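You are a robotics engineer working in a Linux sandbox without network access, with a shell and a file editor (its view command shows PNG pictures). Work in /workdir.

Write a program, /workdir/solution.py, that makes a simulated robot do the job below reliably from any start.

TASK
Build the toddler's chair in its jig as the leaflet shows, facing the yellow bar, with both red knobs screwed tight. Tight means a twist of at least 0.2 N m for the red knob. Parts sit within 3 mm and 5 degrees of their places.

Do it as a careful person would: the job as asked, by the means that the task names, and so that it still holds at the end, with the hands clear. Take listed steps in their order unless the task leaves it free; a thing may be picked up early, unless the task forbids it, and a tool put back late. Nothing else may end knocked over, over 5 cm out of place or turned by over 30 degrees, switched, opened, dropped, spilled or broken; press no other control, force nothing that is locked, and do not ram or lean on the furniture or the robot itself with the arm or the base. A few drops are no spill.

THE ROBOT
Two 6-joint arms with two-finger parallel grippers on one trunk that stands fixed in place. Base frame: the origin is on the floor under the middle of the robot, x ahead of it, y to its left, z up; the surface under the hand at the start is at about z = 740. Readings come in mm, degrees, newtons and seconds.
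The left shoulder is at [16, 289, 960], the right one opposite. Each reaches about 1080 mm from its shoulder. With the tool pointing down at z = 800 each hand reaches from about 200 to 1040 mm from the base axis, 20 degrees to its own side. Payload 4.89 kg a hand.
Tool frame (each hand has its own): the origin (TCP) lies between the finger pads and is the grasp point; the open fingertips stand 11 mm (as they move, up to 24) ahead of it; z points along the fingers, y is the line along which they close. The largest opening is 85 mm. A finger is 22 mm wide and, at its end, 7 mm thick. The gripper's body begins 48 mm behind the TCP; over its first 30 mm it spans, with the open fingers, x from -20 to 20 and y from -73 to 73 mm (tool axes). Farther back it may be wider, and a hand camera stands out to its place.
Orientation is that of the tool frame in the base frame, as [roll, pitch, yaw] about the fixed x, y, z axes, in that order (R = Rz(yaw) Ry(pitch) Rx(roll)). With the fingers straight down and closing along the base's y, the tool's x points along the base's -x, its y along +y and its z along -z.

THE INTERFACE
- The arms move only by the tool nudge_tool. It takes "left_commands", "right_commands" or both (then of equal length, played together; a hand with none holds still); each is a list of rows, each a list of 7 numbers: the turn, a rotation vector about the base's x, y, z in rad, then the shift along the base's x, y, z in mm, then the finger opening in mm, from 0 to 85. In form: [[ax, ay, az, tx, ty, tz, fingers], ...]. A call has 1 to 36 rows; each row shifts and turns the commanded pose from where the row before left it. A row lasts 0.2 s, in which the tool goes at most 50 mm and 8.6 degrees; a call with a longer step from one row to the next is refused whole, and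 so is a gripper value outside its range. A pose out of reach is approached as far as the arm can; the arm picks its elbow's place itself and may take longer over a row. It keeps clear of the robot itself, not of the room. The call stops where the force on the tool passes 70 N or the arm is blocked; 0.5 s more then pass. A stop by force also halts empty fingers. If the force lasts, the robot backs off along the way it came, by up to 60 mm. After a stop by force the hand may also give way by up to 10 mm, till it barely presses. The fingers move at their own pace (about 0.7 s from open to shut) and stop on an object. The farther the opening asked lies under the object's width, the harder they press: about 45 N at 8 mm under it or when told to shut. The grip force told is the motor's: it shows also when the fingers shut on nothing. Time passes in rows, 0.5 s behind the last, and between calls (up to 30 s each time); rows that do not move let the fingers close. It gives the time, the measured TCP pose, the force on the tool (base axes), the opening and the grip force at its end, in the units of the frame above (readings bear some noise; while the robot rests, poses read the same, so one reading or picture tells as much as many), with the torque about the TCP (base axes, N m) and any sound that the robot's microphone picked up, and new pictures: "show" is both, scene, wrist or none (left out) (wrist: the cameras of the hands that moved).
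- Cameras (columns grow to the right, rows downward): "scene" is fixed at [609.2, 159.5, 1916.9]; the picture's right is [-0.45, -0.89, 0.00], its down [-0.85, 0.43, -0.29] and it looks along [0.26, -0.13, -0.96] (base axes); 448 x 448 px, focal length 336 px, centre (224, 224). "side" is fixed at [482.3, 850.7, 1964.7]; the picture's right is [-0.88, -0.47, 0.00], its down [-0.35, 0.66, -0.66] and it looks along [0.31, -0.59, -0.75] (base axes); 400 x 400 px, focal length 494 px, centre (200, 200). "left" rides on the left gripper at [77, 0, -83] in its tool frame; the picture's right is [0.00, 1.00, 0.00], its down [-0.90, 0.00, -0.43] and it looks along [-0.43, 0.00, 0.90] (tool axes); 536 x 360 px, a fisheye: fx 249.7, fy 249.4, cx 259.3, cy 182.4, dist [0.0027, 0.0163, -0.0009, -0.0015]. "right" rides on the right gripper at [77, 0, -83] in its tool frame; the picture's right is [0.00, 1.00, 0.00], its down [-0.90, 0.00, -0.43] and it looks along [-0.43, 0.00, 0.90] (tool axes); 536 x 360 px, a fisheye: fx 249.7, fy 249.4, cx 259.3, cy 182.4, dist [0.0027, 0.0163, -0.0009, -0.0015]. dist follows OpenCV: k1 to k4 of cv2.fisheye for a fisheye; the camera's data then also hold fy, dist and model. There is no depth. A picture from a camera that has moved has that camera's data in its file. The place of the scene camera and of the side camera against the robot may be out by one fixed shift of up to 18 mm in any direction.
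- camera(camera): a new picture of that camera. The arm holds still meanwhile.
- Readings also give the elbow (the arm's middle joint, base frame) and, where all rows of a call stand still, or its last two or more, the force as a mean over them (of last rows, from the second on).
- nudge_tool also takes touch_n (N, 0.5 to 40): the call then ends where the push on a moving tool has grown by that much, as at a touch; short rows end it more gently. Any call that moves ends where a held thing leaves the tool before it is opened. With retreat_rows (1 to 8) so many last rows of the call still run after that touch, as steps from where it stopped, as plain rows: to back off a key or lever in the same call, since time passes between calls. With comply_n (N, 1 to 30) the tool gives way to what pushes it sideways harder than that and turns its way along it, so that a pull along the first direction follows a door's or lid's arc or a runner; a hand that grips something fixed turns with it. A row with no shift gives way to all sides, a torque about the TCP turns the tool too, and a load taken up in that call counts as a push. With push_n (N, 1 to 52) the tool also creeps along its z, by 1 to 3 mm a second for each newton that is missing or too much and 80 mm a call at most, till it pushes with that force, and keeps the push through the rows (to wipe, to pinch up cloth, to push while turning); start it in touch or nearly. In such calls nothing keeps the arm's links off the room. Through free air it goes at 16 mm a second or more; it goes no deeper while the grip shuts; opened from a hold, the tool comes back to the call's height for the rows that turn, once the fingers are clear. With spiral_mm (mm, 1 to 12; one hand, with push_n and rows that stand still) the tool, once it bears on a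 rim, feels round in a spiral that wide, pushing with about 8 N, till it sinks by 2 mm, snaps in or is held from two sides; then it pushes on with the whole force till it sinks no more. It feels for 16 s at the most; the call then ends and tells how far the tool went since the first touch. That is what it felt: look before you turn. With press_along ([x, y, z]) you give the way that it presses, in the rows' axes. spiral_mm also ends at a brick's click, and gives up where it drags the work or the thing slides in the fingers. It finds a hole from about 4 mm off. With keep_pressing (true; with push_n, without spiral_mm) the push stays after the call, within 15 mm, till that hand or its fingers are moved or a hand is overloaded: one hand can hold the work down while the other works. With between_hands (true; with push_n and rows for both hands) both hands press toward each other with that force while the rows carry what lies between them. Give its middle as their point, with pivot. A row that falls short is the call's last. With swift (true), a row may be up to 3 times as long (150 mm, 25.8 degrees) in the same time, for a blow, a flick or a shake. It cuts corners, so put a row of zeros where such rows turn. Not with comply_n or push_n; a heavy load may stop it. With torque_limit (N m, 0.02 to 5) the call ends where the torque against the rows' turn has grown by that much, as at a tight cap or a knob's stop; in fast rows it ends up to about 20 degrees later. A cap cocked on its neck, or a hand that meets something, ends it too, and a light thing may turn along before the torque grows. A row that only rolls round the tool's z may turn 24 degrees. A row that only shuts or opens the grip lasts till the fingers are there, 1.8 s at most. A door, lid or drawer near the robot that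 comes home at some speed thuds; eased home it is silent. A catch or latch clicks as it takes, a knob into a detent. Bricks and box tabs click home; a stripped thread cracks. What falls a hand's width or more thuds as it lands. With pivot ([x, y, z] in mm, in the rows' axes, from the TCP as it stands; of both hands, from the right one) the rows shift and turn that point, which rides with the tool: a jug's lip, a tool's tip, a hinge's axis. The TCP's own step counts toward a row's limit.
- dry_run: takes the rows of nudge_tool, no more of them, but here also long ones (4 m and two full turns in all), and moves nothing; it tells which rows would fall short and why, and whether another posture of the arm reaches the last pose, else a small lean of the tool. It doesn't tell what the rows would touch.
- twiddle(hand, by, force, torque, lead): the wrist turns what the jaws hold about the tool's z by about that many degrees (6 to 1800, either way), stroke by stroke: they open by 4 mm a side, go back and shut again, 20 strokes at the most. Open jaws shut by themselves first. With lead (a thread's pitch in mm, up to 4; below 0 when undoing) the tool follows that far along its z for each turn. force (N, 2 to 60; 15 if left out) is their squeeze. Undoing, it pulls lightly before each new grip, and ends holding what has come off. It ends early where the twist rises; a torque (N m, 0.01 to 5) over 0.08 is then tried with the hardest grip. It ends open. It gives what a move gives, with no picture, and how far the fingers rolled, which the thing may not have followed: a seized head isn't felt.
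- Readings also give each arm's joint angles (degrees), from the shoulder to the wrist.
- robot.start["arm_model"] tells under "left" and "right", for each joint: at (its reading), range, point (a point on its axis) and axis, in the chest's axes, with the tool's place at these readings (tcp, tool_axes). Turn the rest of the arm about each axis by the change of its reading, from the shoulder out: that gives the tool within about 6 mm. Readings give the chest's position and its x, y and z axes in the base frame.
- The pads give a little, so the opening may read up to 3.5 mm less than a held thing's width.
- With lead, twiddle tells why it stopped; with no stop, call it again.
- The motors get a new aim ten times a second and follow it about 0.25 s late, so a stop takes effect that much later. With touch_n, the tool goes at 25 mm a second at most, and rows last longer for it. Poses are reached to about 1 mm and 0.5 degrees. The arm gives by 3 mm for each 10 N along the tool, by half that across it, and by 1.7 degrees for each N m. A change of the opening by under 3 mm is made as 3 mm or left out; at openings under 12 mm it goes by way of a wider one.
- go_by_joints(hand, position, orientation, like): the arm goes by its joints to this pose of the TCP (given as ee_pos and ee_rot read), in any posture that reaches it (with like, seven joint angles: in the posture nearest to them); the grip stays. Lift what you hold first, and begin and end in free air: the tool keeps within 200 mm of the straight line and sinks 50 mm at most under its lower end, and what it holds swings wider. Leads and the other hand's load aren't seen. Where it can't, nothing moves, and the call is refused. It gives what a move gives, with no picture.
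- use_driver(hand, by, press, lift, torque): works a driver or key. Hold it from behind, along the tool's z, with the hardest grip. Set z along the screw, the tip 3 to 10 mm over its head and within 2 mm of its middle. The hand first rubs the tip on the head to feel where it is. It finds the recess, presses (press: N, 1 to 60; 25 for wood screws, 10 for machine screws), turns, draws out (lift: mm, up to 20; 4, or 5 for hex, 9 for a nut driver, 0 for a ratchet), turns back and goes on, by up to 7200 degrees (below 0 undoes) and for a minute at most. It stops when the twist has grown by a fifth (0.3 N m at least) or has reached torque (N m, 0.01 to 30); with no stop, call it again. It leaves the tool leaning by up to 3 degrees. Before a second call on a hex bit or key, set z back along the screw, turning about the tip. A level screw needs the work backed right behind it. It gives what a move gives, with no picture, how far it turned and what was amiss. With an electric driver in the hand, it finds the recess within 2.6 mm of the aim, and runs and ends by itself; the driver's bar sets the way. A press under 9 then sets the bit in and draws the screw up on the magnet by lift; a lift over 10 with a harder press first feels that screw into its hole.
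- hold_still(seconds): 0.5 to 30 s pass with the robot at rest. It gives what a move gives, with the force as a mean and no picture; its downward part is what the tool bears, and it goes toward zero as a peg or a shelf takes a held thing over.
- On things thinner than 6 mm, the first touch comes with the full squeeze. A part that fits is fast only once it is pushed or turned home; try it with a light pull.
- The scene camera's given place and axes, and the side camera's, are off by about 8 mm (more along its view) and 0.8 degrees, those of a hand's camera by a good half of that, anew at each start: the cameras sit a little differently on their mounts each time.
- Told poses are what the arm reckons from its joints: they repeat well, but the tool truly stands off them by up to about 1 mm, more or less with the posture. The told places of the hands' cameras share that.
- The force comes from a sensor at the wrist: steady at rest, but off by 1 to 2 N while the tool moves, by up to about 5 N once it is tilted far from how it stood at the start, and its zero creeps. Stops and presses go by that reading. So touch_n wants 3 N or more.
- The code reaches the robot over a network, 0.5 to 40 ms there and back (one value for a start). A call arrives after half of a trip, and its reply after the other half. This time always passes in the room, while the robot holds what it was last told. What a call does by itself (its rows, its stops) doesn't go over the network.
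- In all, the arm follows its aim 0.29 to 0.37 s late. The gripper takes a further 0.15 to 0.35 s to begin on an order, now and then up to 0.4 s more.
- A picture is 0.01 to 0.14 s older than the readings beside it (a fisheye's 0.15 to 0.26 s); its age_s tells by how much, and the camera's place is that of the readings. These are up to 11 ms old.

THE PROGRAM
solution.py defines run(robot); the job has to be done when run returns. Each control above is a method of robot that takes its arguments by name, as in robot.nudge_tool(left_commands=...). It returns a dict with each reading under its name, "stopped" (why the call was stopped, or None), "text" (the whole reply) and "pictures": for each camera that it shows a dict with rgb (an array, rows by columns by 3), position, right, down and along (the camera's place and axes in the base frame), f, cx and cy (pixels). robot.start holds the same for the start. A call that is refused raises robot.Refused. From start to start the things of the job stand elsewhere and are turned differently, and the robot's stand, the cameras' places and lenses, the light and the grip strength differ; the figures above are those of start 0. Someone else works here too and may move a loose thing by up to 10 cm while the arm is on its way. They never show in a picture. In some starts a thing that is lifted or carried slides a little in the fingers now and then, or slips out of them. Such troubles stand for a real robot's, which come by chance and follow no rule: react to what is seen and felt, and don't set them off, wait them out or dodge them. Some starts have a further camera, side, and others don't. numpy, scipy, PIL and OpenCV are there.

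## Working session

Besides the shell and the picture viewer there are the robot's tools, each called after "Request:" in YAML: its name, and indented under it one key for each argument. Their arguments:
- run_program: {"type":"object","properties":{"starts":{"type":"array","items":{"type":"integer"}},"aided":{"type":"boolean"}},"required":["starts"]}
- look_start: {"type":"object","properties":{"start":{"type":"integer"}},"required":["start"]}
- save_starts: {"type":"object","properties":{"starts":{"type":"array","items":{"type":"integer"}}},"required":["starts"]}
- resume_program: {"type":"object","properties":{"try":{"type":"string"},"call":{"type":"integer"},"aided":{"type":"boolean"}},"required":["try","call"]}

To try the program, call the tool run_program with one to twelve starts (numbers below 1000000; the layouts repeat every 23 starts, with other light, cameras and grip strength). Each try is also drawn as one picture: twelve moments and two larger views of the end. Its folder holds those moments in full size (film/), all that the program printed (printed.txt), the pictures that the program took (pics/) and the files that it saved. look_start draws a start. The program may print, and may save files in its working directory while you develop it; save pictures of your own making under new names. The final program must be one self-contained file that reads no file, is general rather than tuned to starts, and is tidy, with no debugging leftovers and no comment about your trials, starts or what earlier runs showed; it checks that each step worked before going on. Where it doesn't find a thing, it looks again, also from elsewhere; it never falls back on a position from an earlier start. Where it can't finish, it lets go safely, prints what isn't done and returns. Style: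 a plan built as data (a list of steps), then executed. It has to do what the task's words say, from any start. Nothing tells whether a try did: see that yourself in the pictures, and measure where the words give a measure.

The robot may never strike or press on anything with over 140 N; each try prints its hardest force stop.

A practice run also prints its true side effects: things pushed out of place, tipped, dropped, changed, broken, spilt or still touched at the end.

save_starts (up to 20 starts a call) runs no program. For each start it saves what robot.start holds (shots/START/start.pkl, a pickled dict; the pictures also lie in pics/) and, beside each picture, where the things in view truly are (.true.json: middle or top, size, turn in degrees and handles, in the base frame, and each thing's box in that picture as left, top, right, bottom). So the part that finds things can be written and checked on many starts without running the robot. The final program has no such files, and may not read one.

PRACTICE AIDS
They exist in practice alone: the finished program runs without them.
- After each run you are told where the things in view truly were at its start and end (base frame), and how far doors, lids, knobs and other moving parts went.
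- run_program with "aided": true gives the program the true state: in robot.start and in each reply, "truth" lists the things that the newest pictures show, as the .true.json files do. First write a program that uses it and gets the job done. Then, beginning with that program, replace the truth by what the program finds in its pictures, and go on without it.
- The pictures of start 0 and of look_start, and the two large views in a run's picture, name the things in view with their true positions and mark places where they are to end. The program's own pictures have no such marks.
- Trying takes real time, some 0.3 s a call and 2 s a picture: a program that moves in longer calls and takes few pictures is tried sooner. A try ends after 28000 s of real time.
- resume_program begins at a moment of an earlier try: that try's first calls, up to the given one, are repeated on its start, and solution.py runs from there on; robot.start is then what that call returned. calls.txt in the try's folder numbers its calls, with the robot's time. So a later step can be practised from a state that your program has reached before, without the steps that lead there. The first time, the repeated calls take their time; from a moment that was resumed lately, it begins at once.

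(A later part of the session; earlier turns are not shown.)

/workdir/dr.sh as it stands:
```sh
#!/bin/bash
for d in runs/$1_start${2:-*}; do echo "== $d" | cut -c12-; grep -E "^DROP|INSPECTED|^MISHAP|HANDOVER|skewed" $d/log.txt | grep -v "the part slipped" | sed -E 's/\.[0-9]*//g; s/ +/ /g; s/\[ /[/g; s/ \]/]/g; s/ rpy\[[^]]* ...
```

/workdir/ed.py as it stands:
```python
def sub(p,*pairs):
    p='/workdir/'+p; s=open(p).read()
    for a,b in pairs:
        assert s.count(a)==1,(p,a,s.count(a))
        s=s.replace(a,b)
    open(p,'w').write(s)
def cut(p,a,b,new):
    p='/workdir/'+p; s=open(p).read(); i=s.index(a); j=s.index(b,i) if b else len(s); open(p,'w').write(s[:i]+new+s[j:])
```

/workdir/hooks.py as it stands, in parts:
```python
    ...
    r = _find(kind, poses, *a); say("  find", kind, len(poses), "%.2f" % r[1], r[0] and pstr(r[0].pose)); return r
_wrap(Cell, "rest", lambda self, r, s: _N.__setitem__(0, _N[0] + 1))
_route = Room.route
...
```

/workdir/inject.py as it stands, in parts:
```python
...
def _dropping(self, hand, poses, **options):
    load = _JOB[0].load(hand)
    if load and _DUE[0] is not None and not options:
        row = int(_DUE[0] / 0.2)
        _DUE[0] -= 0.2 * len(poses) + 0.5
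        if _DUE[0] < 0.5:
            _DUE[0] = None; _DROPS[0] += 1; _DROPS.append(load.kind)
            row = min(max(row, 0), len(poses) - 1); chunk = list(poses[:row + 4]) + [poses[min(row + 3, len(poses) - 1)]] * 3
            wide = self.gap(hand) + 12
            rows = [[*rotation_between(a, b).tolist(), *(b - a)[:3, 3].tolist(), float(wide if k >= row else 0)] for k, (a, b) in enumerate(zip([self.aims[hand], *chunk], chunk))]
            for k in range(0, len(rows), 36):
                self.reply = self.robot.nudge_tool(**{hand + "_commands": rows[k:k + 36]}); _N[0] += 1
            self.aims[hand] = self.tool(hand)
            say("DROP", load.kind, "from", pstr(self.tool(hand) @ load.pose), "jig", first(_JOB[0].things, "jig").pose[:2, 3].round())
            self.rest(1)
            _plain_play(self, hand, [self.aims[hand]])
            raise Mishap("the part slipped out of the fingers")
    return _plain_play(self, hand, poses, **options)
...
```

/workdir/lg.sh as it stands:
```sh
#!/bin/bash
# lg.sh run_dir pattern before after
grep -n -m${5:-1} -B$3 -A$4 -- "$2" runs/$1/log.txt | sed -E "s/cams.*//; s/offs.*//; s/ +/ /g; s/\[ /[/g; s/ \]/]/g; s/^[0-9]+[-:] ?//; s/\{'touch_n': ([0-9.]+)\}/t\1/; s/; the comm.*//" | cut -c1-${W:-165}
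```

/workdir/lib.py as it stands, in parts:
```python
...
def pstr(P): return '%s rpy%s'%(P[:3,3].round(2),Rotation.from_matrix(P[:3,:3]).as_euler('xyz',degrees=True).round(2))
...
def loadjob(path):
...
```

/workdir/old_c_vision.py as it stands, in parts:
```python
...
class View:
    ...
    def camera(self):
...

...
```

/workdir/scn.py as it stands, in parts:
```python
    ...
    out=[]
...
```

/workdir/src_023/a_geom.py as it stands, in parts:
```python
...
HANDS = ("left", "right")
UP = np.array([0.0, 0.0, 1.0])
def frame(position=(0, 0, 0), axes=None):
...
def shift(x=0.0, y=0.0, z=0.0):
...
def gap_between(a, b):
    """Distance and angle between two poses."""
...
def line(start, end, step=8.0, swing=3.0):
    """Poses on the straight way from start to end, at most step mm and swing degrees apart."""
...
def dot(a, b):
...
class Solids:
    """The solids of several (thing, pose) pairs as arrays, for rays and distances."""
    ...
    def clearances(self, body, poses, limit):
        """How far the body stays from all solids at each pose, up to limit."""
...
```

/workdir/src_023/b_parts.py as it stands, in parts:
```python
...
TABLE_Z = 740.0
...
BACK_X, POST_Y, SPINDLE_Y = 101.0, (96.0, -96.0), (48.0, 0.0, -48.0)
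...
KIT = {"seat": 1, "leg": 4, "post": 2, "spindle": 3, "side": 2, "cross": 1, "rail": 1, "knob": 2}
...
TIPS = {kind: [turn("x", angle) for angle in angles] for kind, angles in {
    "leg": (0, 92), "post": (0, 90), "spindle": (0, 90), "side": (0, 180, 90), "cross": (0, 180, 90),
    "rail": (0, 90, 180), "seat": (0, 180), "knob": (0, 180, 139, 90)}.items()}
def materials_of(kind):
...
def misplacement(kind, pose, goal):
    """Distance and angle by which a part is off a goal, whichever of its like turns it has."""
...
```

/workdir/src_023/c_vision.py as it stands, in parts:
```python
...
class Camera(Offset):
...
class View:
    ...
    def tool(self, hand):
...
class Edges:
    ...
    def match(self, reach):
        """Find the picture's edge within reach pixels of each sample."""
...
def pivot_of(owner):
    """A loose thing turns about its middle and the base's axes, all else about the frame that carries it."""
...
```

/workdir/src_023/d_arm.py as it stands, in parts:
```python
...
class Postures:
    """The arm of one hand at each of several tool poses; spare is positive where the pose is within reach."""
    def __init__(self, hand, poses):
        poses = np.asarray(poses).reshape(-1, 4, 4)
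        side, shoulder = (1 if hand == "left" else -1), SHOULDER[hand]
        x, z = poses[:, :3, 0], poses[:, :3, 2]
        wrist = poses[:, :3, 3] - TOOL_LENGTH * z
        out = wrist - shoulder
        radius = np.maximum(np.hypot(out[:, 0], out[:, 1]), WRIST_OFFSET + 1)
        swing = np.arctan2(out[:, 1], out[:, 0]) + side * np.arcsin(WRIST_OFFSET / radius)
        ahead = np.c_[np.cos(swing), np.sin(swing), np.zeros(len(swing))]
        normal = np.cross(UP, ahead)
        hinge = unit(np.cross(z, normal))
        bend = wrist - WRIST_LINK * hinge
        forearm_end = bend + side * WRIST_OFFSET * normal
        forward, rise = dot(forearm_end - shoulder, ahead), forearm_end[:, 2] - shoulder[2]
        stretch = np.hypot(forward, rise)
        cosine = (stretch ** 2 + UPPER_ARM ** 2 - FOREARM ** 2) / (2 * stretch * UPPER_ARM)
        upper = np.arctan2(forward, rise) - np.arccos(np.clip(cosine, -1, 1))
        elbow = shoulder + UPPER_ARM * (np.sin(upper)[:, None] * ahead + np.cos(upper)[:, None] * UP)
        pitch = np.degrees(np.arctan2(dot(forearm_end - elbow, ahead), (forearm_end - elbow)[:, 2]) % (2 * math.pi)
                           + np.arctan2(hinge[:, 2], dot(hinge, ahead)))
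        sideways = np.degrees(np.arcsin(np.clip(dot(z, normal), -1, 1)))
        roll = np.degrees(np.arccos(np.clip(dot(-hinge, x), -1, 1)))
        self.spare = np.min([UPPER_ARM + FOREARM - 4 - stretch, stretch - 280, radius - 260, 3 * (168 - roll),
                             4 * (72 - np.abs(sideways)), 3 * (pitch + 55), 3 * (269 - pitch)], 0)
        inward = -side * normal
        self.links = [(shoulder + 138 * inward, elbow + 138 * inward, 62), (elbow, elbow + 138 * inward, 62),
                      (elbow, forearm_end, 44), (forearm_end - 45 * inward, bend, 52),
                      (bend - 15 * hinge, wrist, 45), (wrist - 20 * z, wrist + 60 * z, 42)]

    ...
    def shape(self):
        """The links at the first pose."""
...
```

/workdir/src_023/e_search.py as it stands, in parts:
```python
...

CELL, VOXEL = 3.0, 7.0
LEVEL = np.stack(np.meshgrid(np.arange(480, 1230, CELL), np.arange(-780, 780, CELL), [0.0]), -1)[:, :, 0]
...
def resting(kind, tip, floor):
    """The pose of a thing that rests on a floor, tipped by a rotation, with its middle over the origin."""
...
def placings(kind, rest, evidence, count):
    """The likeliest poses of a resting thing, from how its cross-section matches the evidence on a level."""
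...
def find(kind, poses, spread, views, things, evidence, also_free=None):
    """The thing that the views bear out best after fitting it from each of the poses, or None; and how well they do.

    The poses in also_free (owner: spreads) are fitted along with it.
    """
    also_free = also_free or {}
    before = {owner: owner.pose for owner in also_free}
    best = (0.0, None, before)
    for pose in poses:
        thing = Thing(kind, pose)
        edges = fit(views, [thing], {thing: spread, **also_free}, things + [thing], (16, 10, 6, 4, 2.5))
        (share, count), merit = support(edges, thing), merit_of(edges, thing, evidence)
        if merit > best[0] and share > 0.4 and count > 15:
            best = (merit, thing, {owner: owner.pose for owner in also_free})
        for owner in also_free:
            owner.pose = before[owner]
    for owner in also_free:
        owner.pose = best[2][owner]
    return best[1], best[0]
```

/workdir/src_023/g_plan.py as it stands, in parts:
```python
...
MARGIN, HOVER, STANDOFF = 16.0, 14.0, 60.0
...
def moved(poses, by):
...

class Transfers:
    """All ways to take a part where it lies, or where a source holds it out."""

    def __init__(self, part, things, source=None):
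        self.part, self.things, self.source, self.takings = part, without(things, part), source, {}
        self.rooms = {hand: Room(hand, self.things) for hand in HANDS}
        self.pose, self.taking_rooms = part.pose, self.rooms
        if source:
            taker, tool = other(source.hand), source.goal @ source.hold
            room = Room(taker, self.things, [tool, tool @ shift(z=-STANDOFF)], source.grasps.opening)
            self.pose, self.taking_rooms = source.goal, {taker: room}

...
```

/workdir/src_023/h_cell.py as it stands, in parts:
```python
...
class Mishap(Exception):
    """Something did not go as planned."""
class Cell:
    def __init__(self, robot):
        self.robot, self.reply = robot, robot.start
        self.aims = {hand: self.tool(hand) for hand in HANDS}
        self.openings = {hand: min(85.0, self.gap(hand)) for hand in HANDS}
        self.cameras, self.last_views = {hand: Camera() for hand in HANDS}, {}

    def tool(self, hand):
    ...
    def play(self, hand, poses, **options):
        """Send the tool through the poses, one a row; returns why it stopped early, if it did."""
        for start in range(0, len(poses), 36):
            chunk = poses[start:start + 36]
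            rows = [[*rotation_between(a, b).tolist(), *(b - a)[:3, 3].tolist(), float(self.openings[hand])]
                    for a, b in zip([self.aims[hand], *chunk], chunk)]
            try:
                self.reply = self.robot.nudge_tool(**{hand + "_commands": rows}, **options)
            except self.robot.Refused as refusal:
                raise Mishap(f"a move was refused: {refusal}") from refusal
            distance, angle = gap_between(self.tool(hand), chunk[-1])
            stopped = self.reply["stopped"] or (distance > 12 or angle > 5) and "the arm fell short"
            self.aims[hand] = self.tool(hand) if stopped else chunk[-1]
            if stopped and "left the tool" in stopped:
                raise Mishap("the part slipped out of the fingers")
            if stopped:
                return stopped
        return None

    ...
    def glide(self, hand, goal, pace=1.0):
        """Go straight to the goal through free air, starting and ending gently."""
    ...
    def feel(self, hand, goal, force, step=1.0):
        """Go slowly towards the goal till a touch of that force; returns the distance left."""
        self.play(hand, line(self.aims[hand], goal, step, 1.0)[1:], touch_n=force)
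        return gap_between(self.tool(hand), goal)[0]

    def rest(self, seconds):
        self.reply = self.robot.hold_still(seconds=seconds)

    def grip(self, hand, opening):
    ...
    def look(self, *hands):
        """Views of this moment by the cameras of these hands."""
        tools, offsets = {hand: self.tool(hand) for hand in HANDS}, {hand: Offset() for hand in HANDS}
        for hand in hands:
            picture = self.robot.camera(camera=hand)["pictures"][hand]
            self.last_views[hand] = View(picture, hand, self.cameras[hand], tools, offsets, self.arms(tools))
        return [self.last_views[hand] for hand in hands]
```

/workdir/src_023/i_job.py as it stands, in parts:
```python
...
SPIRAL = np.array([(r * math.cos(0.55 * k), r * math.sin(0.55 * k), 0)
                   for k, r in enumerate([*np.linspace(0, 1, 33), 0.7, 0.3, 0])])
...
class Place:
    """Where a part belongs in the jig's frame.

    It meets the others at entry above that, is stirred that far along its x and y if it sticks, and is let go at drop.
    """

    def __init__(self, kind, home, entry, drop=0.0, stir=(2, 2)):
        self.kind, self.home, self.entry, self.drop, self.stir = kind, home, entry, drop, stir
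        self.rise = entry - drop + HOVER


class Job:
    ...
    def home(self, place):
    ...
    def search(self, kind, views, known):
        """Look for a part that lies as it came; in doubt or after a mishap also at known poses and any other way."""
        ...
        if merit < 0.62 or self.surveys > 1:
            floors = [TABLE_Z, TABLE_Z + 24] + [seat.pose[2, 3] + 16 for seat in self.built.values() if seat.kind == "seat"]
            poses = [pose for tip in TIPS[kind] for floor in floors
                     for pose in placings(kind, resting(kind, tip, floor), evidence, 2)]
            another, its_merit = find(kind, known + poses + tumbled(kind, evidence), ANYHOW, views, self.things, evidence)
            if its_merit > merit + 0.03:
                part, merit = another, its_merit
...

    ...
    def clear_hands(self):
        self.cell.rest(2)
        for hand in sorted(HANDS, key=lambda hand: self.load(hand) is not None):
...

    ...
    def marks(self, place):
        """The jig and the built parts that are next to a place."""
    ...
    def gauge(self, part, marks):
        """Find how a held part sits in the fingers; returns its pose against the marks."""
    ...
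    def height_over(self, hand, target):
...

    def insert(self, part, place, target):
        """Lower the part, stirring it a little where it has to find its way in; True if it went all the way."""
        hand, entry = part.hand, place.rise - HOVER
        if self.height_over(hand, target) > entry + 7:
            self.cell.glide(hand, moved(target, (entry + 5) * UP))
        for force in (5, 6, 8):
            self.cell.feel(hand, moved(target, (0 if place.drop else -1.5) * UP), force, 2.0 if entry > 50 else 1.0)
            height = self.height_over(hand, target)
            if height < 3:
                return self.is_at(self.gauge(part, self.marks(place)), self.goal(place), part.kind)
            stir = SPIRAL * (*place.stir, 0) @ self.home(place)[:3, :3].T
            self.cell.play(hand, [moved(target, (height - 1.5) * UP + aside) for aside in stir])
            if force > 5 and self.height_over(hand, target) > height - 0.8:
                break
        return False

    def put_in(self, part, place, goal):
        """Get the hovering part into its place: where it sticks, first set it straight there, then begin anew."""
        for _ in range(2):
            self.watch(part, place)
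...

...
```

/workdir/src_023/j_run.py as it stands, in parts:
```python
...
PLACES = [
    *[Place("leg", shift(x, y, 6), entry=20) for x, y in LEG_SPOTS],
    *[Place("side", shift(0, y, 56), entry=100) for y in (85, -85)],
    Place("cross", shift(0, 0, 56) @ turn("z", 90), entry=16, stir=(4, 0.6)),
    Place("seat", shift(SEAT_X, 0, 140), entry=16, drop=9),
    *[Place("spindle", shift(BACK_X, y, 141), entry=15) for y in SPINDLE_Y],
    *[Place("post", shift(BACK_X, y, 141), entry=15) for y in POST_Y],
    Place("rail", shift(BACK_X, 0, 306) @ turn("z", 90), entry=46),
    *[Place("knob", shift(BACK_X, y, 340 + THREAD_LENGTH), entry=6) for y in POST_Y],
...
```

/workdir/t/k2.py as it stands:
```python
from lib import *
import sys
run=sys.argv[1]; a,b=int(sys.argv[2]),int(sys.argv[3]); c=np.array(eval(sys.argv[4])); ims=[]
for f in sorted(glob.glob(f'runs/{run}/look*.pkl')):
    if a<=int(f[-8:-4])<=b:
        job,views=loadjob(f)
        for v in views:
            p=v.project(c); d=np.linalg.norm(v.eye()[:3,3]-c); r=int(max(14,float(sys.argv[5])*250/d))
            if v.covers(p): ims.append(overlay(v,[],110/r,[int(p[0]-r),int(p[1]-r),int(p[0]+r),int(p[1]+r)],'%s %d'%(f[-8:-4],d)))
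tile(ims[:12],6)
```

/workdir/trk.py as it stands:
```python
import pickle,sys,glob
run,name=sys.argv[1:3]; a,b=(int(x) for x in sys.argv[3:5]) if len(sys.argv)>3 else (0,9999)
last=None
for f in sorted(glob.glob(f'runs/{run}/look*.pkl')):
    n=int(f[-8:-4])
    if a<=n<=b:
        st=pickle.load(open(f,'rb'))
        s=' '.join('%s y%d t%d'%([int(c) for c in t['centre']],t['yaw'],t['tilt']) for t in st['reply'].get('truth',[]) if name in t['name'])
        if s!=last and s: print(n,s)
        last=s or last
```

View /workdir/v/a.png

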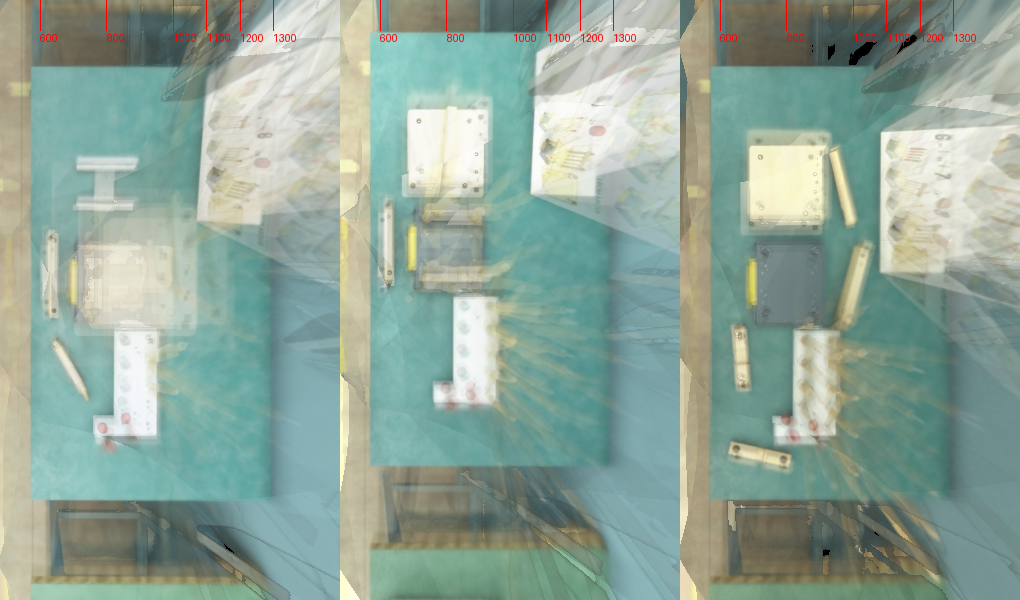

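```bash
cd /workdir && cat >> ed.py <<'E'
def rep(name,a,b): sub('src/%s.py'%name,(a,b))
def span(name,a,b,new): cut('src/%s.py'%name,a,b,new)
E
sed -i "s/^sub(/rep(/" t/ed1.py && ./py t/ed1.py && ./py t/e2.py
```

```text
104 0 [ -47. -175.   81.] None None 0.0
104 0 [-161.  101.   81.] None None 0.0
104 0 [-38. 131.  81.] None None 0.0
104 90 [-11. -10.  -0.] [-1. -5.  1.] 89 0.58
104 90 [-11. -13.  -0.] [-1. -7.  0.] 91 0.52
104 90 [-11.  26.  -0.] [-3. 15.  1.] 91 0.34
104 0 [-149. -205.   81.] None None 0.0
104 0 [ -65. -247.   81.] None None 0.0
104 0 [-44. 128.  81.] None None 0.0
104 90 [-11.   2.  -0.] [-1.  1. -1.] 90 0.64
104 90 [-11.   2.  -0.] [-1.  1. -1.] 90 0.64
104 90 [-83. 125.  -0.] None None 0.0
111 90 [-18. -11.   4.] [-5.  1.  2.] 89 0.29
111 90 [-15.  -8.   4.] [-5. -7.  2.] 91 0.33
111 90 [-15.  28.   4.] None None 0.0
111 0 [-18.  -5.  -0.] [-0.  1. -1.] 1 0.67
111 0 [-9. 85. -0.] None None 0.0
111 0 [-15.  34.  -0.] [ 2. 15. -1.] 3 0.24
111 180 [-18.  -5.  -0.] [-0.  1. -0.] 179 0.6
111 180 [-18.  -5.  -0.] [-0.  1. -0.] 179 0.6
111 180 [-9. 85. -0.] None None 0.0
111 90 [-18. -11.   4.] [-5.  1.  1.] 87 0.24
111 90 [-18. -11.   4.] [-5.  1.  2.] 95 0.3
111 90 [-15.  28.   4.] None None 0.0
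```

```bash
cd /workdir && cat > t/ed2.py <<'E'
from ed import *
rep('d_arm','''        sideways = np.degrees(np.arcsin(np.clip(dot(z, normal), -1, 1)))''','''        sideways = np.degrees(np.arcsin(np.clip(side * dot(z, normal), -1, 1)))''')
rep('d_arm','''                             4 * (72 - np.abs(sideways)), 3 * (pitch + 55), 3 * (269 - pitch)], 0)''','''                             4 * (54 - sideways), 4 * (72 + sideways), 3 * (pitch + 55), 3 * (269 - pitch)], 0)''')
rep('h_cell','''        self.cameras, self.last_views = {hand: Camera() for hand in HANDS}, {}
''','''        self.cameras, self.last_views, self.heard_a_fall = {hand: Camera() for hand in HANDS}, {}, False

    def listen(self, reply):
        self.heard_a_fall |= "thud" in str(reply.get("heard"))
        return reply
''')
rep('h_cell','''self.reply = self.robot.nudge_tool(**{hand + "_commands": rows}, **options)''','''self.reply = self.listen(self.robot.nudge_tool(**{hand + "_commands": rows}, **options))''')
rep('h_cell','''        """Go slowly towards the goal till a touch of that force; returns the distance left."""
        self.play(hand, line(self.aims[hand], goal, step, 1.0)[1:], touch_n=force)
        return gap_between(self.tool(hand), goal)[0]

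    def rest(self, seconds):
        self.reply = self.robot.hold_still(seconds=seconds)
''','''        """Go slowly towards the goal till a touch of that force; returns how far before the goal that came."""
        touched = self.play(hand, line(self.aims[hand], goal, step, 1.0)[1:], touch_n=force)
        return gap_between(self.tool(hand), goal)[0] if touched else 0.0

    def wait(self):
        """Let all that is falling or rolling come to rest."""
        self.reply, self.heard_a_fall = self.robot.hold_still(seconds=3), False
''')
rep('h_cell','''            picture = self.robot.camera(camera=hand)["pictures"][hand]
''','''            picture = self.listen(self.robot.camera(camera=hand))["pictures"][hand]
''')
rep('h_cell','''        return [self.last_views[hand] for hand in hands]''','''        if self.heard_a_fall:
            raise Mishap("something was heard to fall")
        return [self.last_views[hand] for hand in hands]''')
rep('i_job','self.cell.rest(2)','self.cell.wait()')
rep('i_job','''            floors = [TABLE_Z, TABLE_Z + 24] + [seat.pose[2, 3] + 16 for seat in self.built.values() if seat.kind == "seat"]
            poses = [pose for tip in TIPS[kind] for floor in floors
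                     for pose in placings(kind, resting(kind, tip, floor), evidence, 2)]
''','''            tops = [seat.pose[2, 3] + 16 for seat in self.things if seat.kind == "seat"]
            levels = [(floor, evidence) for floor in (TABLE_Z, TABLE_Z + 24, *tops)]
            levels += [(floor, Shading(views, self.things, materials_of(kind), 2)) for floor in tops]
            poses = [pose for tip in TIPS[kind] for floor, signs in levels
                     for pose in placings(kind, resting(kind, tip, floor), signs, 2)]
''')
rep('e_search','''        if merit > best[0] and share > 0.4 and count > 15:''','''        if merit > best[0] and share > 0.4 and count > 15 and (kind not in KIT or pivot_of(thing)[0, 3] < FARTHEST):''')
rep('e_search','''CELL, VOXEL = 3.0, 7.0''','''CELL, VOXEL, FARTHEST = 3.0, 7.0, 1170.0''')
rep('g_plan','''        self.pose, self.taking_rooms = part.pose, self.rooms
''','''        self.pose, self.taking_rooms = part.pose, {} if is_pinned(part, self.things) else self.rooms
''')
rep('g_plan','''class Transfers:
''','''def is_pinned(part, things):
    """Whether another part lies on this one."""
    parts = Solids([(thing, thing.pose) for thing in things if thing.kind in KIT and not thing.hand])
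    gaps = parts.clearances(part.shape.body, np.array([moved(part.pose, height * UP) for height in (0, 8, 16)]), 0)
    return gaps[1:].min() < gaps[0] - 3


class Transfers:
''')
span('i_job','''    def insert(self, part, place, target):''','''    def put_in(self''','''    def insert(self, part, place, target):
        """Lower the part, stirring it where it has to find its way in; True if it is so far in that it can be let go."""
        hand, entry = part.hand, place.rise - HOVER
        if self.height_over(hand, target) > entry + 7:
            self.cell.glide(hand, moved(target, (entry + 5) * UP))
        for force in (5, 7, 10):
            self.cell.feel(hand, moved(target, (0 if place.drop else -1.5) * UP), force, 2.0 if entry > 50 else 1.0)
            height = self.height_over(hand, target)
            if height < 3:
                break
            stir = SPIRAL * (*place.stir, 0) @ self.home(place)[:3, :3].T
            self.cell.play(hand, [moved(target, (height - 1.5) * UP + aside) for aside in stir])
            if force > 5 and self.height_over(hand, target) > height - 0.8:
                break
        pose, goal = self.gauge(part, self.marks(place)), self.goal(place)
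        height = (pose - goal)[2, 3]
        return height < place.slack and max(misplacement(part.kind, moved(pose, -height * UP), goal)) < 4.5

''')
rep('i_job','''    It meets the others at entry above that, is stirred that far along its x and y if it sticks, and is let go at drop.
    """

    def __init__(self, kind, home, entry, drop=0.0, stir=(2, 2)):
        self.kind, self.home, self.entry, self.drop, self.stir = kind, home, entry, drop, stir
''','''    It meets the others at entry above that, and is stirred that far along its x and y if it sticks. It is let go
    at drop, or up to slack higher if it goes no further while it is held.
    """

    def __init__(self, kind, home, entry, drop=0.0, slack=3.0, stir=(2, 2)):
        self.kind, self.home, self.entry, self.drop, self.slack, self.stir = kind, home, entry, drop, slack, stir
''')
rep('j_run','''shift(x, y, 6), entry=20)''','''shift(x, y, 6), entry=20, slack=8)''')
rep('j_run','''shift(0, y, 56), entry=100)''','''shift(0, y, 56), entry=100, slack=40)''')
rep('j_run','''entry=16, drop=9)''','''entry=16, drop=9, slack=3.5)''')
rep('j_run','''shift(BACK_X, y, 141), entry=15) for y in SPINDLE_Y''','''shift(BACK_X, y, 141), entry=15, slack=6) for y in SPINDLE_Y''')
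rep('j_run','''shift(BACK_X, y, 141), entry=15) for y in POST_Y''','''shift(BACK_X, y, 141), entry=15, slack=6) for y in POST_Y''')
rep('j_run','''entry=46)''','''entry=46, slack=20)''')
E
./py t/ed2.py && sed -i 's/_wrap(Cell, "rest", lambda self, r, s:/_wrap(Cell, "wait", lambda self, r:/' hooks.py && sed -i 's/self.rest(1)/self.wait()/' inject.py && cat t/p5.py && (./py t/p5.py 0 1 2 3 4 5 6 7 8 9 10 11 > v/p5a.txt & ./py t/p5.py 12 13 14 15 16 17 18 19 20 21 22 > v/p5b.txt; wait; cat v/p5a.txt v/p5b.txt | cut -c1-220)
```

```text
from lib import *
import sys
def ts(P):
    z=P[:3,2]; return 'az%d t%d'%(math.degrees(math.atan2(z[1],z[0])),math.degrees(math.acos(min(1,-z[2]))))
def ps(P): return '(%d,%d,%d)'%(*P[:2,3],heading(P))
class Dry(Job):
    def __init__(s,things): s.things,s.built,s.tight,s.out=things,{},set(),[]
    def take(s,t):
        if t.source: s.out.append('HANDOVER')
        s.last=t
    def set_down(s,p,spot,h=0): s.out.append('[%s%s>%s%s%s]'%(p.kind,ps(p.pose),s.last.hand[0],{'rough':'~','skewed':'/'}.get(s.last.grasps.style,''),ps(spot))); p.pose=spot
    def put_away(s,p): s.out.append('PUTAWAY'); raise Mishap('x')
if __name__=='__main__':
  for s in map(int,sys.argv[1:]):
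    j=Dry(true_scene(s)); t=time.time(); j.lay_out()
    try:
      for place in PLACES:
        b=j.transfer_to(place); j.take(b); k=place.kind
        j.out.append(b.hand[0] if k not in BARS+('seat',) else '%s:%s%.1f(%d)'%(k[:2],b.hand[0],b.score,b.hold[0,3]))
        b.part.pose=j.home(place); j.built[place]=b.part
    except Mishap as m: j.out.append('FAIL %s'%m)
    print(s,' '.join(j.out),'%.0fs'%(time.time()-t),flush=True)
Still running in the background as job /tmp/bash_jobs.1000/3df92707e13c (pid 7403).
```

```bash
cd /workdir && ./dr.sh 023 108; ./lg.sh 023_start108 "blocked" 6 3 | sed -E 's/ T \[[^]]*\]//'; ./py trk.py 023_start108 seat | tail; ./dr.sh 023 107;  ./py trk.py 023_start107 seat | head -12
```

```text
_start108
DROP rail from [1057 72 788] jy[ 50]; I rail true [1084, 32, 752] tilt 90 err [-2 0 1] lean 89;DROP leg from [727 -35 780] jy[ 50];M the arm fell short;DROP side from [642 15 910] jy[ 50]; I side true [634, -48, 759] tilt 7 err [-1 -0 -0] lean 6;DROP post from [898 -45 949] jy[ 50]; I post true [810, -146, 772] tilt 93 err [-0 1 0] lean 92; I spindle true [904, -17, 974] tilt 8 err [-1 1 0] lean 8; I spindle true [905, 31, 978] tilt 9 err [-1 -2 10] lean 8; I spindle true [906, 80, 983] tilt 8 err [-1 -3 19] lean 7;M the arm fell short;M the spindle does not go in;M the spindle does not stay over its place;
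885 [813, 45, 896] y-92 t5
925 [813, 44, 896] y-93 t5
936 [813, 45, 896] y-93 t5
944 [813, 45, 896] y-92 t5
961 [813, 44, 896] y-93 t5
981 [813, 45, 896] y-93 t5
1021 [814, 43, 896] y-93 t5
1040 [814, 44, 896] y-93 t5
1046 [813, 44, 896] y-93 t5
1054 [814, 44, 896] y-93 t5
_start107
DROP leg from [728 84 779] jy[ -1];M the seat is not where it was; I seat true [734, 271, 770] tilt 0 err [1 -2 0] lean 179;M the seat is not seen in the fingers; I seat true [763, 374, 767] tilt 173 err [1 -0 0] lean 173;M the seat is not seen in the fingers; I seat true [739, 406, 764] tilt 173 err [0 -1 0] lean 173;M no seat can be had;
5 [790, 290, 770] y-90 t0
238 [734, 271, 770] y-82 t0
327 [775, 74, 916] y141 t179
339 [763, 374, 767] y143 t173
383 [775, -92, 916] y-149 t1
396 [739, 406, 764] y163 t173
```

```bash
cd /workdir && ./py trk.py 023_start108 seat | sed -n '4,12p'; W=200 ./lg.sh 023_start108 "DROP post" 8 14 | sed -E 's/ T \[[^]]*\]//'; grep -n "blocked" runs/023*/log.txt | cut -c1-130; ./py t/k2.py 023_start107 339 372 "(763,374,767)" 150
```

```text
434 [809, 50, 896] y-90 t0
438 [810, 50, 888] y-90 t0
558 [813, 46, 896] y-92 t5
632 [814, 45, 896] y-93 t5
671 [814, 46, 896] y-93 t5
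682 [814, 46, 896] y-92 t5
707 [813, 46, 896] y-92 t5
715 [814, 45, 896] y-92 t5
764 [814, 46, 899] y-91 t5
sight post 0.90 [0.9 1.8 0.] true [916.0, -184.0, 852.0] tilt 0 err [-0. 1. 0.] lean 0
#544 1376s r 21 t7 [866.3 -179.7 936.4] rpy[-179.9 49.9 177.8] dev [1. -0.7 1.] [-0.06 0.1 0.08] F [2.2, -0.8, 0.2] g 35.9 
look0545 ('right',)
sight post 0.84 [0.4 0.3 -0.] true [916.0, -184.0, 852.0] tilt 0 err [0. 1. 0.] lean 0
#546 1377s r 3 [882.3 -180.8 924.2] rpy[-179.9 49.9 179.7] dev [1.3 -0.6 1.6] [-0.06 0.1 0.1] F [2.3, -1.5, 0.6] g 35.9 
#547 1380s r 11 t7 [911.6 -182.7 896.4] rpy[-179.9 49.9 179.7] dev [0.1 0.3 -0.5] [-0.06 0.1 0.1] F [2.1, -1.5, 1.0] g 35.9 
#548 1382s r 1 [911.5 -182.6 896.4] rpy[-180. 49.9 179.7] dev [0. 0.4 -0.5] [0. 0.1 0.18] F [1.8, -1.3, 1.0] g 22.1 
#549 1384s r 7 [911.7 -183. 946.4] rpy[-179.9 49.9 179.7] dev [0.2 -0. -0.5] [-0.06 0.1 0.1] F [1.1, -1.8, 0.0] g 22.1 
DROP post from [898.2 -45. 949.8] rpy[0.2 0.1 0.1] jig [798. 50.]
#552 1391s r 1 [894. -45.5 1099.4] rpy[179.7 49.9 179.9] dev [0.1 0. -0.3] [0. 0. 0.] F [1.8, -1.8, 0.8] g 12.8 
MISHAP the part slipped out of the fingers
STEP clear the hands call 552 real 1514 cpu 222 
put_away post
MISHAP the part slipped out of the fingers
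STEP clear the hands call 553 real 1544 cpu 228 
#555 1412s r 15 [559.8 -479.9 1119.8] rpy[179.8 9.8 179.9] dev [-0.2 0.1 -0.2] [0.2 0.2 -0.07] F [0.9, 0.3, -0.3] g 0.0 
#556 1413s r 1 [559.7 -479.9 1120.1] rpy[180. 10.1 180.] dev [-0.1 0. 0.3] [-0.2 -0.3 0.07] F [0.6, -0.8, 0.1] g 85.3 
STEP look over the table call 556 real 1549 cpu 228 
#557 1416s l 8 [706.3 431.2 1125.3] rpy[179.9 5.1 179.9] dev [-0.1 0.4 -0.5] [0.1 -0.1 -0.09] F [0.3, 0.5, -0.7] g 85.3 
look0558 ('left',)
#559 1419s l 15 [870. 334.7 1069.6] rpy[-179.9 24.7 115.2] dev [-0. -0.7 0.4] [0.23 0.21 0.16] F [-0.3, -0.9, -1.0] g 85.3 
look0560 ('left',)
#561 1422s l 11 [788.4 104.5 1092.8] rpy[-179.9 10.2 140.] dev [-0.2 -0. 0.4] [-0.2 -0.09 -0.02] F [0.5, 0.4, -0.5] g 85.3 
runs/023_start101/log.txt:668:    #461 1190s l 36  [693.7  -1.5 898.6] rpy[88.1  0.  89.6] dev [-2.4 -0.5  1.1] [-0.01  0.17 -0.08
```

View /workdir/v/a.png

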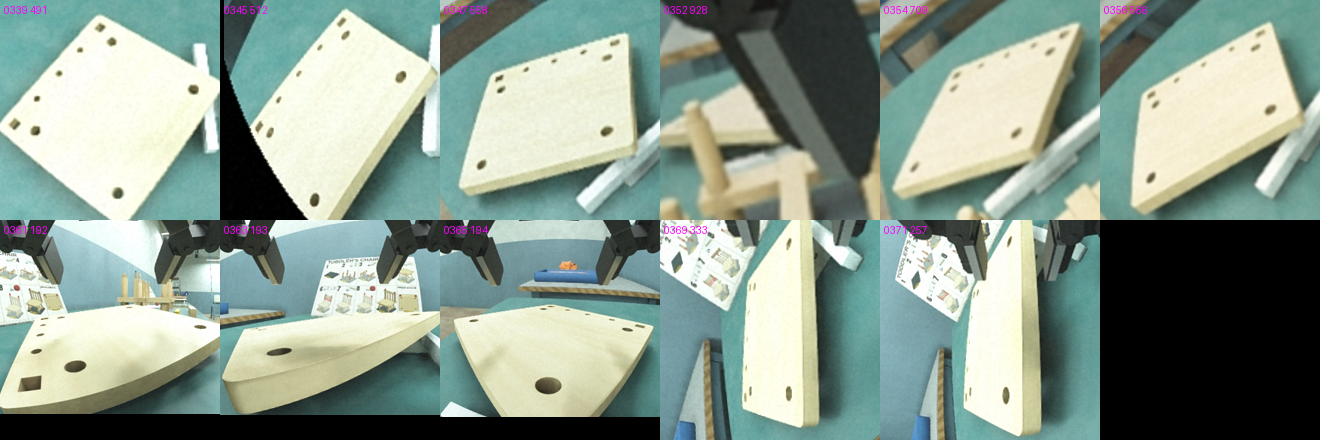

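```bash
cd /workdir && sleep 60; cat v/p5a.txt v/p5b.txt | cut -c1-220;  W=200 ./lg.sh 023_start101 "blocked" 10 6 | sed -E 's/ T \[[^]]*\]//'
```

```text
0 [cross(1027,189,-75)>l(623,14,-90)] l r r r si:l5.3(-24) si:r5.5(-24) cr:l6.3(0) se:l6.1(-113) r r r r r ra:l2.5(-64) r r 56s
1 [cross(1032,314,-91)>l~(623,15,-90)] [rail(961,232,-102)>l~(603,-265,-90)] l r r r si:l4.9(-24) si:r5.1(-24) cr:l6.3(0) se:l6.1(-113) r r r r r ra:l2.6(-64) r r 66s
2 [cross(1051,385,-87)>l~(623,120,-90)] l l l r si:l5.2(-24) si:r5.2(24) cr:l6.3(0) se:l6.4(-113) r r r l r ra:l3.6(-19) r r 66s
3 [cross(1040,367,-93)>l~(623,-20,-90)] [rail(948,297,-99)>l(963,470,-60)] l l r r si:l4.8(24) si:r5.2(-24) cr:l6.3(0) se:l6.3(-113) r r r l r ra:l3.7(-19) r r 71s
4 [side(646,61,93)>l(623,15,90)] [cross(1031,398,98)>l~(603,-300,90)] [rail(1046,18,173)>l(963,470,119)] l l r r si:l5.3(-24) si:r5.1(-24) cr:l6.1(6) se:l6.3(-113) r r r l r ra:l3.7(19) r r 83s
5 [rail(919,180,171)>l(623,85,90)] l l r r si:l5.4(24) si:r5.2(24) cr:l5.4(6) se:l6.3(-113) r r r l r ra:l3.8(19) r r 65s
6 [rail(1051,69,144)>l(623,190,90)] l l l r si:l5.5(24) si:r5.1(-24) cr:l5.9(0) se:l6.2(-113) r r r l l ra:l3.9(19) l r 58s
7 [cross(1024,404,103)>l~(623,120,90)] l l r r si:l5.2(24) si:r5.5(24) cr:l6.3(0) se:l6.3(-113) r r r l r ra:l3.4(-19) r r 55s
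8 [rail(1061,66,146)>l(603,-265,90)] l l r r si:l5.4(-24) si:r5.2(24) cr:l4.3(12) se:l6.3(-113) r r r l r ra:l3.8(19) r r 57s
9 [cross(975,58,70)>r(623,-20,90)] l r r r si:r4.9(-24) si:r5.2(24) cr:l6.3(0) se:l6.1(-113) r r r r r ra:l2.0(-64) r r 69s
10 [side(1031,-370,-117)>r(703,-230,-150)] [cross(1006,237,-90)>l~(603,85,-90)] [rail(945,340,-97)>l(963,120,-90)] l r r r si:l5.2(-24) si:r5.5(24) cr:l6.3(0) se:l6.1(-113) r r r r r ra:l1.9(-64) r r 75s
12 [rail(1048,51,-104)>l~(603,-335,-90)] l l r r si:l5.2(-24) [post(916,-118,0)>r(623,-55,16)] [side(1038,-142,179)>r~(722,-195,-119)] si:r5.3(24) cr:l4.2(-36) se:l6.3(-113) r r r r l ra:l3.8(-19) r r 70s
13 [rail(1010,38,-113)>l~(623,120,-90)] l l r r si:l5.3(-24) si:r5.5(24) cr:l4.2(12) se:l6.3(-113) r r r l r ra:l3.8(-19) r r 74s
14 [cross(1039,-21,-158)>r(623,-55,-90)] [rail(975,259,-88)>l(663,-300,-90)] r r r r si:r5.1(24) [post(916,-218,0)>r(775,-348,157)] [side(1021,-192,92)>r~(603,-510,90)] si:r5.1(-24) cr:r6.3(0) se:r6.2(-113) r r r r r ra:
15 l r r r si:l5.2(24) si:r5.2(-24) FAIL no cross can be had 28s
16 [cross(1037,410,-91)>l~(623,85,-90)] [rail(1054,63,39)>r~(603,-405,90)] l l r r si:l5.2(-24) si:r5.2(-24) cr:l6.3(0) se:l6.3(-113) r r r l r ra:l2.5(64) r r 84s
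17 [rail(1048,95,161)>l(643,-125,90)] l l l r si:l5.1(-24) si:r5.5(24) cr:l5.9(0) se:l6.4(-113) r r r l r ra:l4.0(19) r r 64s
18 [rail(983,46,75)>l~(603,-55,90)] l l r r si:l5.1(-24) si:r5.5(-24) cr:l5.9(-6) se:l6.3(-113) r r r l r ra:l3.8(19) r r 51s
19 [rail(1073,147,-69)>l(603,-195,-90)] l l l r si:l5.2(23) si:r5.2(-24) cr:l6.0(0) se:l6.2(-113) r r r l l ra:l3.9(-19) l r 56s
20 [cross(1039,349,-90)>l~(603,-335,-90)] [rail(963,353,-97)>l(963,470,-60)] l l r r si:l5.3(-24) si:r5.0(-24) cr:r6.1(6) se:l6.3(-113) r r r l r ra:l3.7(-19) r r 78s
21 [cross(1035,350,-90)>l~(623,50,-90)] [rail(994,307,-89)>l~(963,470,-60)] l l r r si:l5.5(-24) si:r5.4(-24) cr:l6.3(0) se:l6.3(-113) r r r l r ra:l3.7(-19) r r 75s
22 [side(1020,123,-176)>l(703,-20,-180)] l l l r si:l5.5(24) si:l5.4(24) FAIL no cross can be had 47s
look0452 ('left', 'right')
gauge seat 0.74 vs home [-0.1 0.4 27.] rpy[0. 2.3 -0.] hold [-0.1 -10.7 113.] rpy[-11.2 -87.9 -78.7]
#453 1167s l 4 [696.3 -1.5 916.7] rpy[88.1 0.3 89.9] dev [-0.2 -0.3 -0.3] [-0.3 0.16 0.26] F [2.3, -3.9, -4.3] g 16.5 
look0455 ('left', 'right')
gauge seat 0.93 vs home [0.1 -0.1 29.6] rpy[-0.3 0.2 0.2] hold [0.1 -10.8 113.6] rpy[-8.7 -87.9 -81.2]
#456 1170s l 3 [695.3 -0.8 916.7] rpy[87.6 -0.1 89.9] dev [-0.8 0.2 -0.] [0.09 -0.33 0.21] F [2.3, -3.7, -4.5] g 16.5 
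#457 1171s l 3 [697. -0.9 908.2] rpy[88.1 -0.1 89.4] dev [0.9 0.1 0.5] [0.09 0.17 -0.28] F [2.4, -3.2, -4.5] g 16.5 
#458 1175s l 13 t5 [694.7 -0.7 901.7] rpy[87.7 0.3 89.5] dev [-1.4 0.3 6.] [-0.31 -0.23 -0.18] F [2.4, -3.9, -4.6] g 16.5 
#459 1183s l 36 [693.7 -1.4 898.8] rpy[88. 0. 89.6] dev [-2.4 -0.4 -1.4] [-0.01 0.07 -0.08] F [3.3, -3.7, -3.8] g 15.8 
#460 1184s l 5 t6 [693.5 -1.4 899.] rpy[88. 0.1 89.6] dev [-2.6 -0.4 3.3] [-0.11 0.07 -0.08] F [3.1, -3.7, -4.5] g 15.8 
#461 1190s l 36 [693.7 -1.5 898.6] rpy[88.1 0. 89.6] dev [-2.4 -0.5 1.1] [-0.01 0.17 -0.08] F [2.9, -3.9, -4.5] g 15.8 stopped in row 24 (left hand): the arm was blocked (forearm
insert False
look0463 ('left', 'right')
gauge seat 0.94 vs home [-1.1 0.2 13.2] rpy[-0. -0.6 -0.] hold [0.7 -9.3 114.4] rpy[-12.3 -88.7 -77.8]
#464 1192s l 3 [696.9 -1.8 898.] rpy[88.7 0. 89.7] dev [2. -0.1 -2.4] [-0.04 0.01 0.07] F [2.0, -4.0, -4.8] g 15.8 
#465 1194s l 4 t5 [695. -2.1 896.9] rpy[88.6 0.1 89.7] dev [0.1 -0.4 1.4] [-0.14 -0.09 0.07] F [3.0, -3.7, -4.5] g 15.8 
look0467 ('left', 'right')
```

```bash
cd /workdir && cat > t/d3.py <<'E'
from lib import *
import re
rows=[]
for f in sorted(glob.glob('runs/02[0-3]_start*/log.txt')):
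    last=None;best=None;job=None
    for l in open(f):
        m=re.match(r'    look(\d+)',l)
        if m: last=m.group(1)
        m=re.match(r'    #\d+ \d+s (\w) .*?\[([^\]]*)\] rpy\[([^\]]*)\] dev',l)
        if m and last:
            h='left' if m.group(1)=='l' else 'right'; P=frame(np.fromstring(m.group(2),sep=' '),Rotation.from_euler('xyz',np.fromstring(m.group(3),sep=' '),degrees=True).as_matrix())
            A=Postures(h,P); a,b,r=A.links[3]
            low=min(a[0,2],b[0,2])
            if low<815 and a[0,0]>480:
                # distance of link axis from the table block (front 575)
                pts=a+np.linspace(0,1,20)[:,None]*(b-a); d=np.hypot(np.maximum(575-pts[:,0],0),pts[:,2]-740).min()
                if 'blocked' in l: print(f[5:17],h,P[:3,3].round(),'link',a[0].round(),b[0].round(),'d %.1f'%d)
                elif best is None or d<best[0]: best=(d,a[0].round())
            elif 'blocked' in l: print('other',f,l[:200])
    if best and best[0]<66: print('   free',f[5:17],'%.1f'%best[0],best[1])
E
./py t/d3.py
```

```text
   free 020_start1/l 53.9 [552. 148. 789.]
   free 020_start10/ 55.4 [555. 150. 792.]
   free 020_start12/ 61.1 [543. 203. 792.]
   free 020_start14/ 51.4 [565.  95. 790.]
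   free 020_start16/ 59.3 [543. 205. 790.]
   free 020_start3/l 57.1 [543. 204. 787.]
   free 021_start11/ 54.0 [553. 150. 789.]
   free 021_start13/ 58.7 [544. 206. 790.]
   free 021_start15/ 58.5 [553. 146. 794.]
   free 021_start18/ 61.8 [542. 207. 792.]
   free 021_start20/ 60.2 [512. 695. 800.]
   free 021_start4/l 61.7 [542. 207. 792.]
   free 021_start5/l 60.2 [542. 207. 790.]
   free 021_start7/l 58.4 [543. 203. 789.]
   free 021_start8/l 56.0 [545. 202. 787.]
021_start9/l left [686.   0. 908.] link [548. 146. 799.] [448.  -2. 799.] d 64.6
021_start9/l left [688.  -0. 910.] link [550. 145. 799.] [451.  -3. 799.] d 63.7
021_start9/l left [688.  -0. 910.] link [551. 144. 799.] [451.  -5. 799.] d 64.2
021_start9/l left [688.   0. 908.] link [550. 144. 799.] [450.  -5. 799.] d 64.0
021_start9/l left [687.   1. 908.] link [549. 147. 798.] [449.  -2. 798.] d 63.6
   free 021_start9/l 53.9 [554. 145. 790.]
023_start101 left [694.  -2. 899.] link [554. 147. 791.] [455.  -2. 791.] d 54.9
   free 023_start101 54.6 [554. 147. 790.]
   free 023_start103 56.5 [553. 149. 792.]
   free 023_start104 58.1 [543. 202. 789.]
   free 023_start105 54.2 [546. 201. 786.]
   free 023_start106 52.3 [ 544. -203.  782.]
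   free 023_start108 62.5 [542. 201. 793.]
   free 023_start110 59.2 [543. 207. 790.]
```

```bash
cd /workdir && for r in 021_start9 023_start101; do ./py trk.py $r rail | head -4; done; cat > t/d4.py <<'E'
from lib import *
job,v=loadjob('runs/023_start101/look0463.pkl'); P=job.cell.tool('left'); A=Postures('left',P)
for t in job.things:
    if not t.hand:
        c=A.clearances(Solids([(t,t.pose)]),60)[0]
        if c<60: print(t.kind,c,pstr(t.pose))
print([(a[0].round(),b[0].round(),r) for a,b,r in A.links]); print(job.cell.reply['left_elbow'],job.cell.reply['left_joint angles'])
E
./py t/d4.py; cat v/p5a.txt v/p5b.txt | grep -E "^(11|14) "
```

```text
5 [966, 307, 757] y-85 t0
400 [899, 0, 1124] y-90 t0
406 [900, 0, 1063] y-90 t0
410 [901, 0, 1063] y-90 t0
5 [966, 307, 757] y-85 t0
666 [900, 0, 1123] y-90 t0
672 [899, -1, 1063] y-90 t1
676 [900, 0, 1063] y-90 t0
table 2.503175550264203 [0. 0. 0.] rpy[0. 0. 0.]
[(array([-16., 305., 960.]), array([ 305.,   93., 1140.]), 62), (array([ 381.,  208., 1140.]), array([ 305.,   93., 1140.]), 62), (array([ 381.,  208., 1140.]), array([529., 110., 791.]), 44), (array([554., 147., 791.]), array([455.,  -2., 791.]), 52), (array([456.,  -2., 776.]), array([452.,   0., 891.]), 45), (array([432.,   0., 890.]), array([512.,  -0., 893.]), 42)]
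[377.9, 202.1, 1139.0] [33.4, 65.1, 0.0, 87.9, 245.2, 123.1, -91.2]
14 [cross(1039,-21,-158)>r(623,-55,-90)] [rail(975,259,-88)>l(663,-300,-90)] r r r r si:r5.1(24) [post(916,-218,0)>r(775,-348,157)] [side(1021,-192,92)>r~(603,-510,90)] si:r5.1(-24) cr:r6.3(0) se:r6.2(-113) r r r r r ra:r3.7(19) r r 104s
```

```bash
cd /workdir && W=230 ./lg.sh 021_start9 "blocked" 7 8 | sed -E 's/ T \[[^]]*\]//'; ls runs/021_start9 runs/021_start9/film; grep -c . runs/021_start9/calls.txt
```

```text
look0220 ('left', 'right')
gauge seat ['0.93/432', '0.28/395'] vs home [0.2 0.8 28.2] rpy[0.3 2. -0.2] hold [0.2 -10.6 112.8] rpy[3.8 -88. -93.6] 
#221 522s l 3 [694.5 -0.9 916.6] rpy[88. 0.1 90.] dev [-0.7 -0.5 0.2] [0.04 0.07 -0.17] F [0.5, 3.9, -0.1] g 16.3 
look0223 ('left', 'right')
gauge seat ['0.94/436', '0.32/405'] vs home [-0.6 -0.9 29.9] rpy[0.1 0.1 -0.1] hold [-0.1 -10.6 112.9] rpy[2.1 -87.9 -91.8] 
#224 524s l 3 [695.8 0.3 916.6] rpy[87.8 0.2 90.4] dev [0.7 0.5 0.2] [-0.03 -0.06 0.31] F [0.3, 3.2, -0.7] g 16.3 
#225 525s l 3 [694.9 0.3 906.9] rpy[87.8 0.3 89.9] dev [-0.2 0.5 -0.5] [-0.13 -0.06 -0.19] F [0.5, 3.9, 0.1] g 16.3 
#226 530s l 12 t5 [685.9 0.1 908.3] rpy[87.7 0.5 89.9] dev [-9.2 0.3 12.9] [-0.33 -0.16 -0.19] F [0.6, 3.6, -0.3] g 16.3 stopped in row 12 (left hand): the arm was blocked (forearm on something outside); the 
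#227 537s l 36 [695.1 -0.6 906.] rpy[87.6 0.1 89.9] dev [0. -0.4 -0.8] [0.07 -0.26 -0.19] F [1.0, 3.2, -0.4] g 16.3 
#228 541s l 12 t6 [687.8 -0.1 910.] rpy[87.3 0.3 90.] dev [-7.3 0.1 14.6] [-0.13 -0.56 -0.09] F [1.2, 3.2, -1.3] g 16.3 stopped in row 12 (left hand): the arm was blocked (forearm on something outside); the c
#229 549s l 36 [695.2 0.2 908.3] rpy[87.8 0.4 90.] dev [0.1 0.4 -0.2] [-0.23 -0.06 -0.09] F [0.8, 3.3, -0.3] g 16.3 
#230 553s l 14 t8 [694.5 0.1 902.2] rpy[87.5 0.6 90.] dev [-0.6 0.3 6.8] [-0.43 -0.36 -0.09] F [0.6, 4.1, -0.6] g 16.3 
#231 561s l 36 [695. 0.3 900.7] rpy[87.8 0.4 90.] dev [-0.1 0.5 0.] [-0.23 -0.06 -0.09] F [0.4, 3.3, -0.7] g 16.3 
insert False
#232 562s l 4 [695.4 0.4 916.4] rpy[87.8 0.4 90.] dev [0.3 0.6 0.1] [-0.23 -0.06 -0.09] F [0.4, 3.3, -0.6] g 16.3 
#233 565s r 5 [728.3 -53.6 1018.3] rpy[-179.8 45. -99.8] dev [-0.3 0. 0.1] [-0.01 -0.07 0.03] F [0.6, 3.3, 0.0] g 85.2 
runs/021_start9:
calls.txt
film
film.png
log.txt
look0005.pkl
look0007.pkl
look0009.pkl
look0011.pkl
look0013.pkl
look0016.pkl
look0018.pkl
look0020.pkl
look0022.pkl
look0024.pkl
look0029.pkl
look0039.pkl
look0044.pkl
look0052.pkl
look0057.pkl
look0061.pkl
look0067.pkl
look0077.pkl
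look0082.pkl
look0086.pkl
look0090.pkl
look0099.pkl
look0104.pkl
look0108.pkl
look0112.pkl
look0120.pkl
look0125.pkl
look0129.pkl
look0133.pkl
look0144.pkl
look0150.pkl
look0154.pkl
look0159.pkl
look0168.pkl
look0174.pkl
look0178.pkl
look0185.pkl
look0194.pkl
look0197.pkl
look0202.pkl
look0206.pkl
look0210.pkl
look0220.pkl
look0223.pkl
look0236.pkl
look0249.pkl
look0256.pkl
look0260.pkl
look0266.pkl
look0276.pkl
look0279.pkl
look0284.pkl
look0288.pkl
look0292.pkl
look0302.pkl
look0307.pkl
look0311.pkl
look0315.pkl
look0326.pkl
look0331.pkl
look0335.pkl
look0341.pkl
look0351.pkl
look0356.pkl
look0360.pkl
look0364.pkl
look0373.pkl
look0378.pkl
look0382.pkl
look0390.pkl
look0400.pkl
look0406.pkl
look0410.pkl
look0416.pkl
look0425.pkl
look0428.pkl
look0433.pkl
look0437.pkl
look0440.pkl
look0449.pkl
look0454.pkl
look0458.pkl
look0464.pkl
look0580.pkl
look0728.pkl
look0730.pkl
look0732.pkl
look0734.pkl
look0736.pkl
look0739.pkl
look0741.pkl
look0743.pkl
look0745.pkl
look0747.pkl
pics
printed.txt
solution.py

runs/021_start9/film:
00_0s.png
01_39s.png
02_106s.png
03_185s.png
04_271s.png
05_403s.png
06_561s.png
07_789s.png
08_1034s.png
09_1272s.png
10_1492s.png
11_1686s.png
748
```

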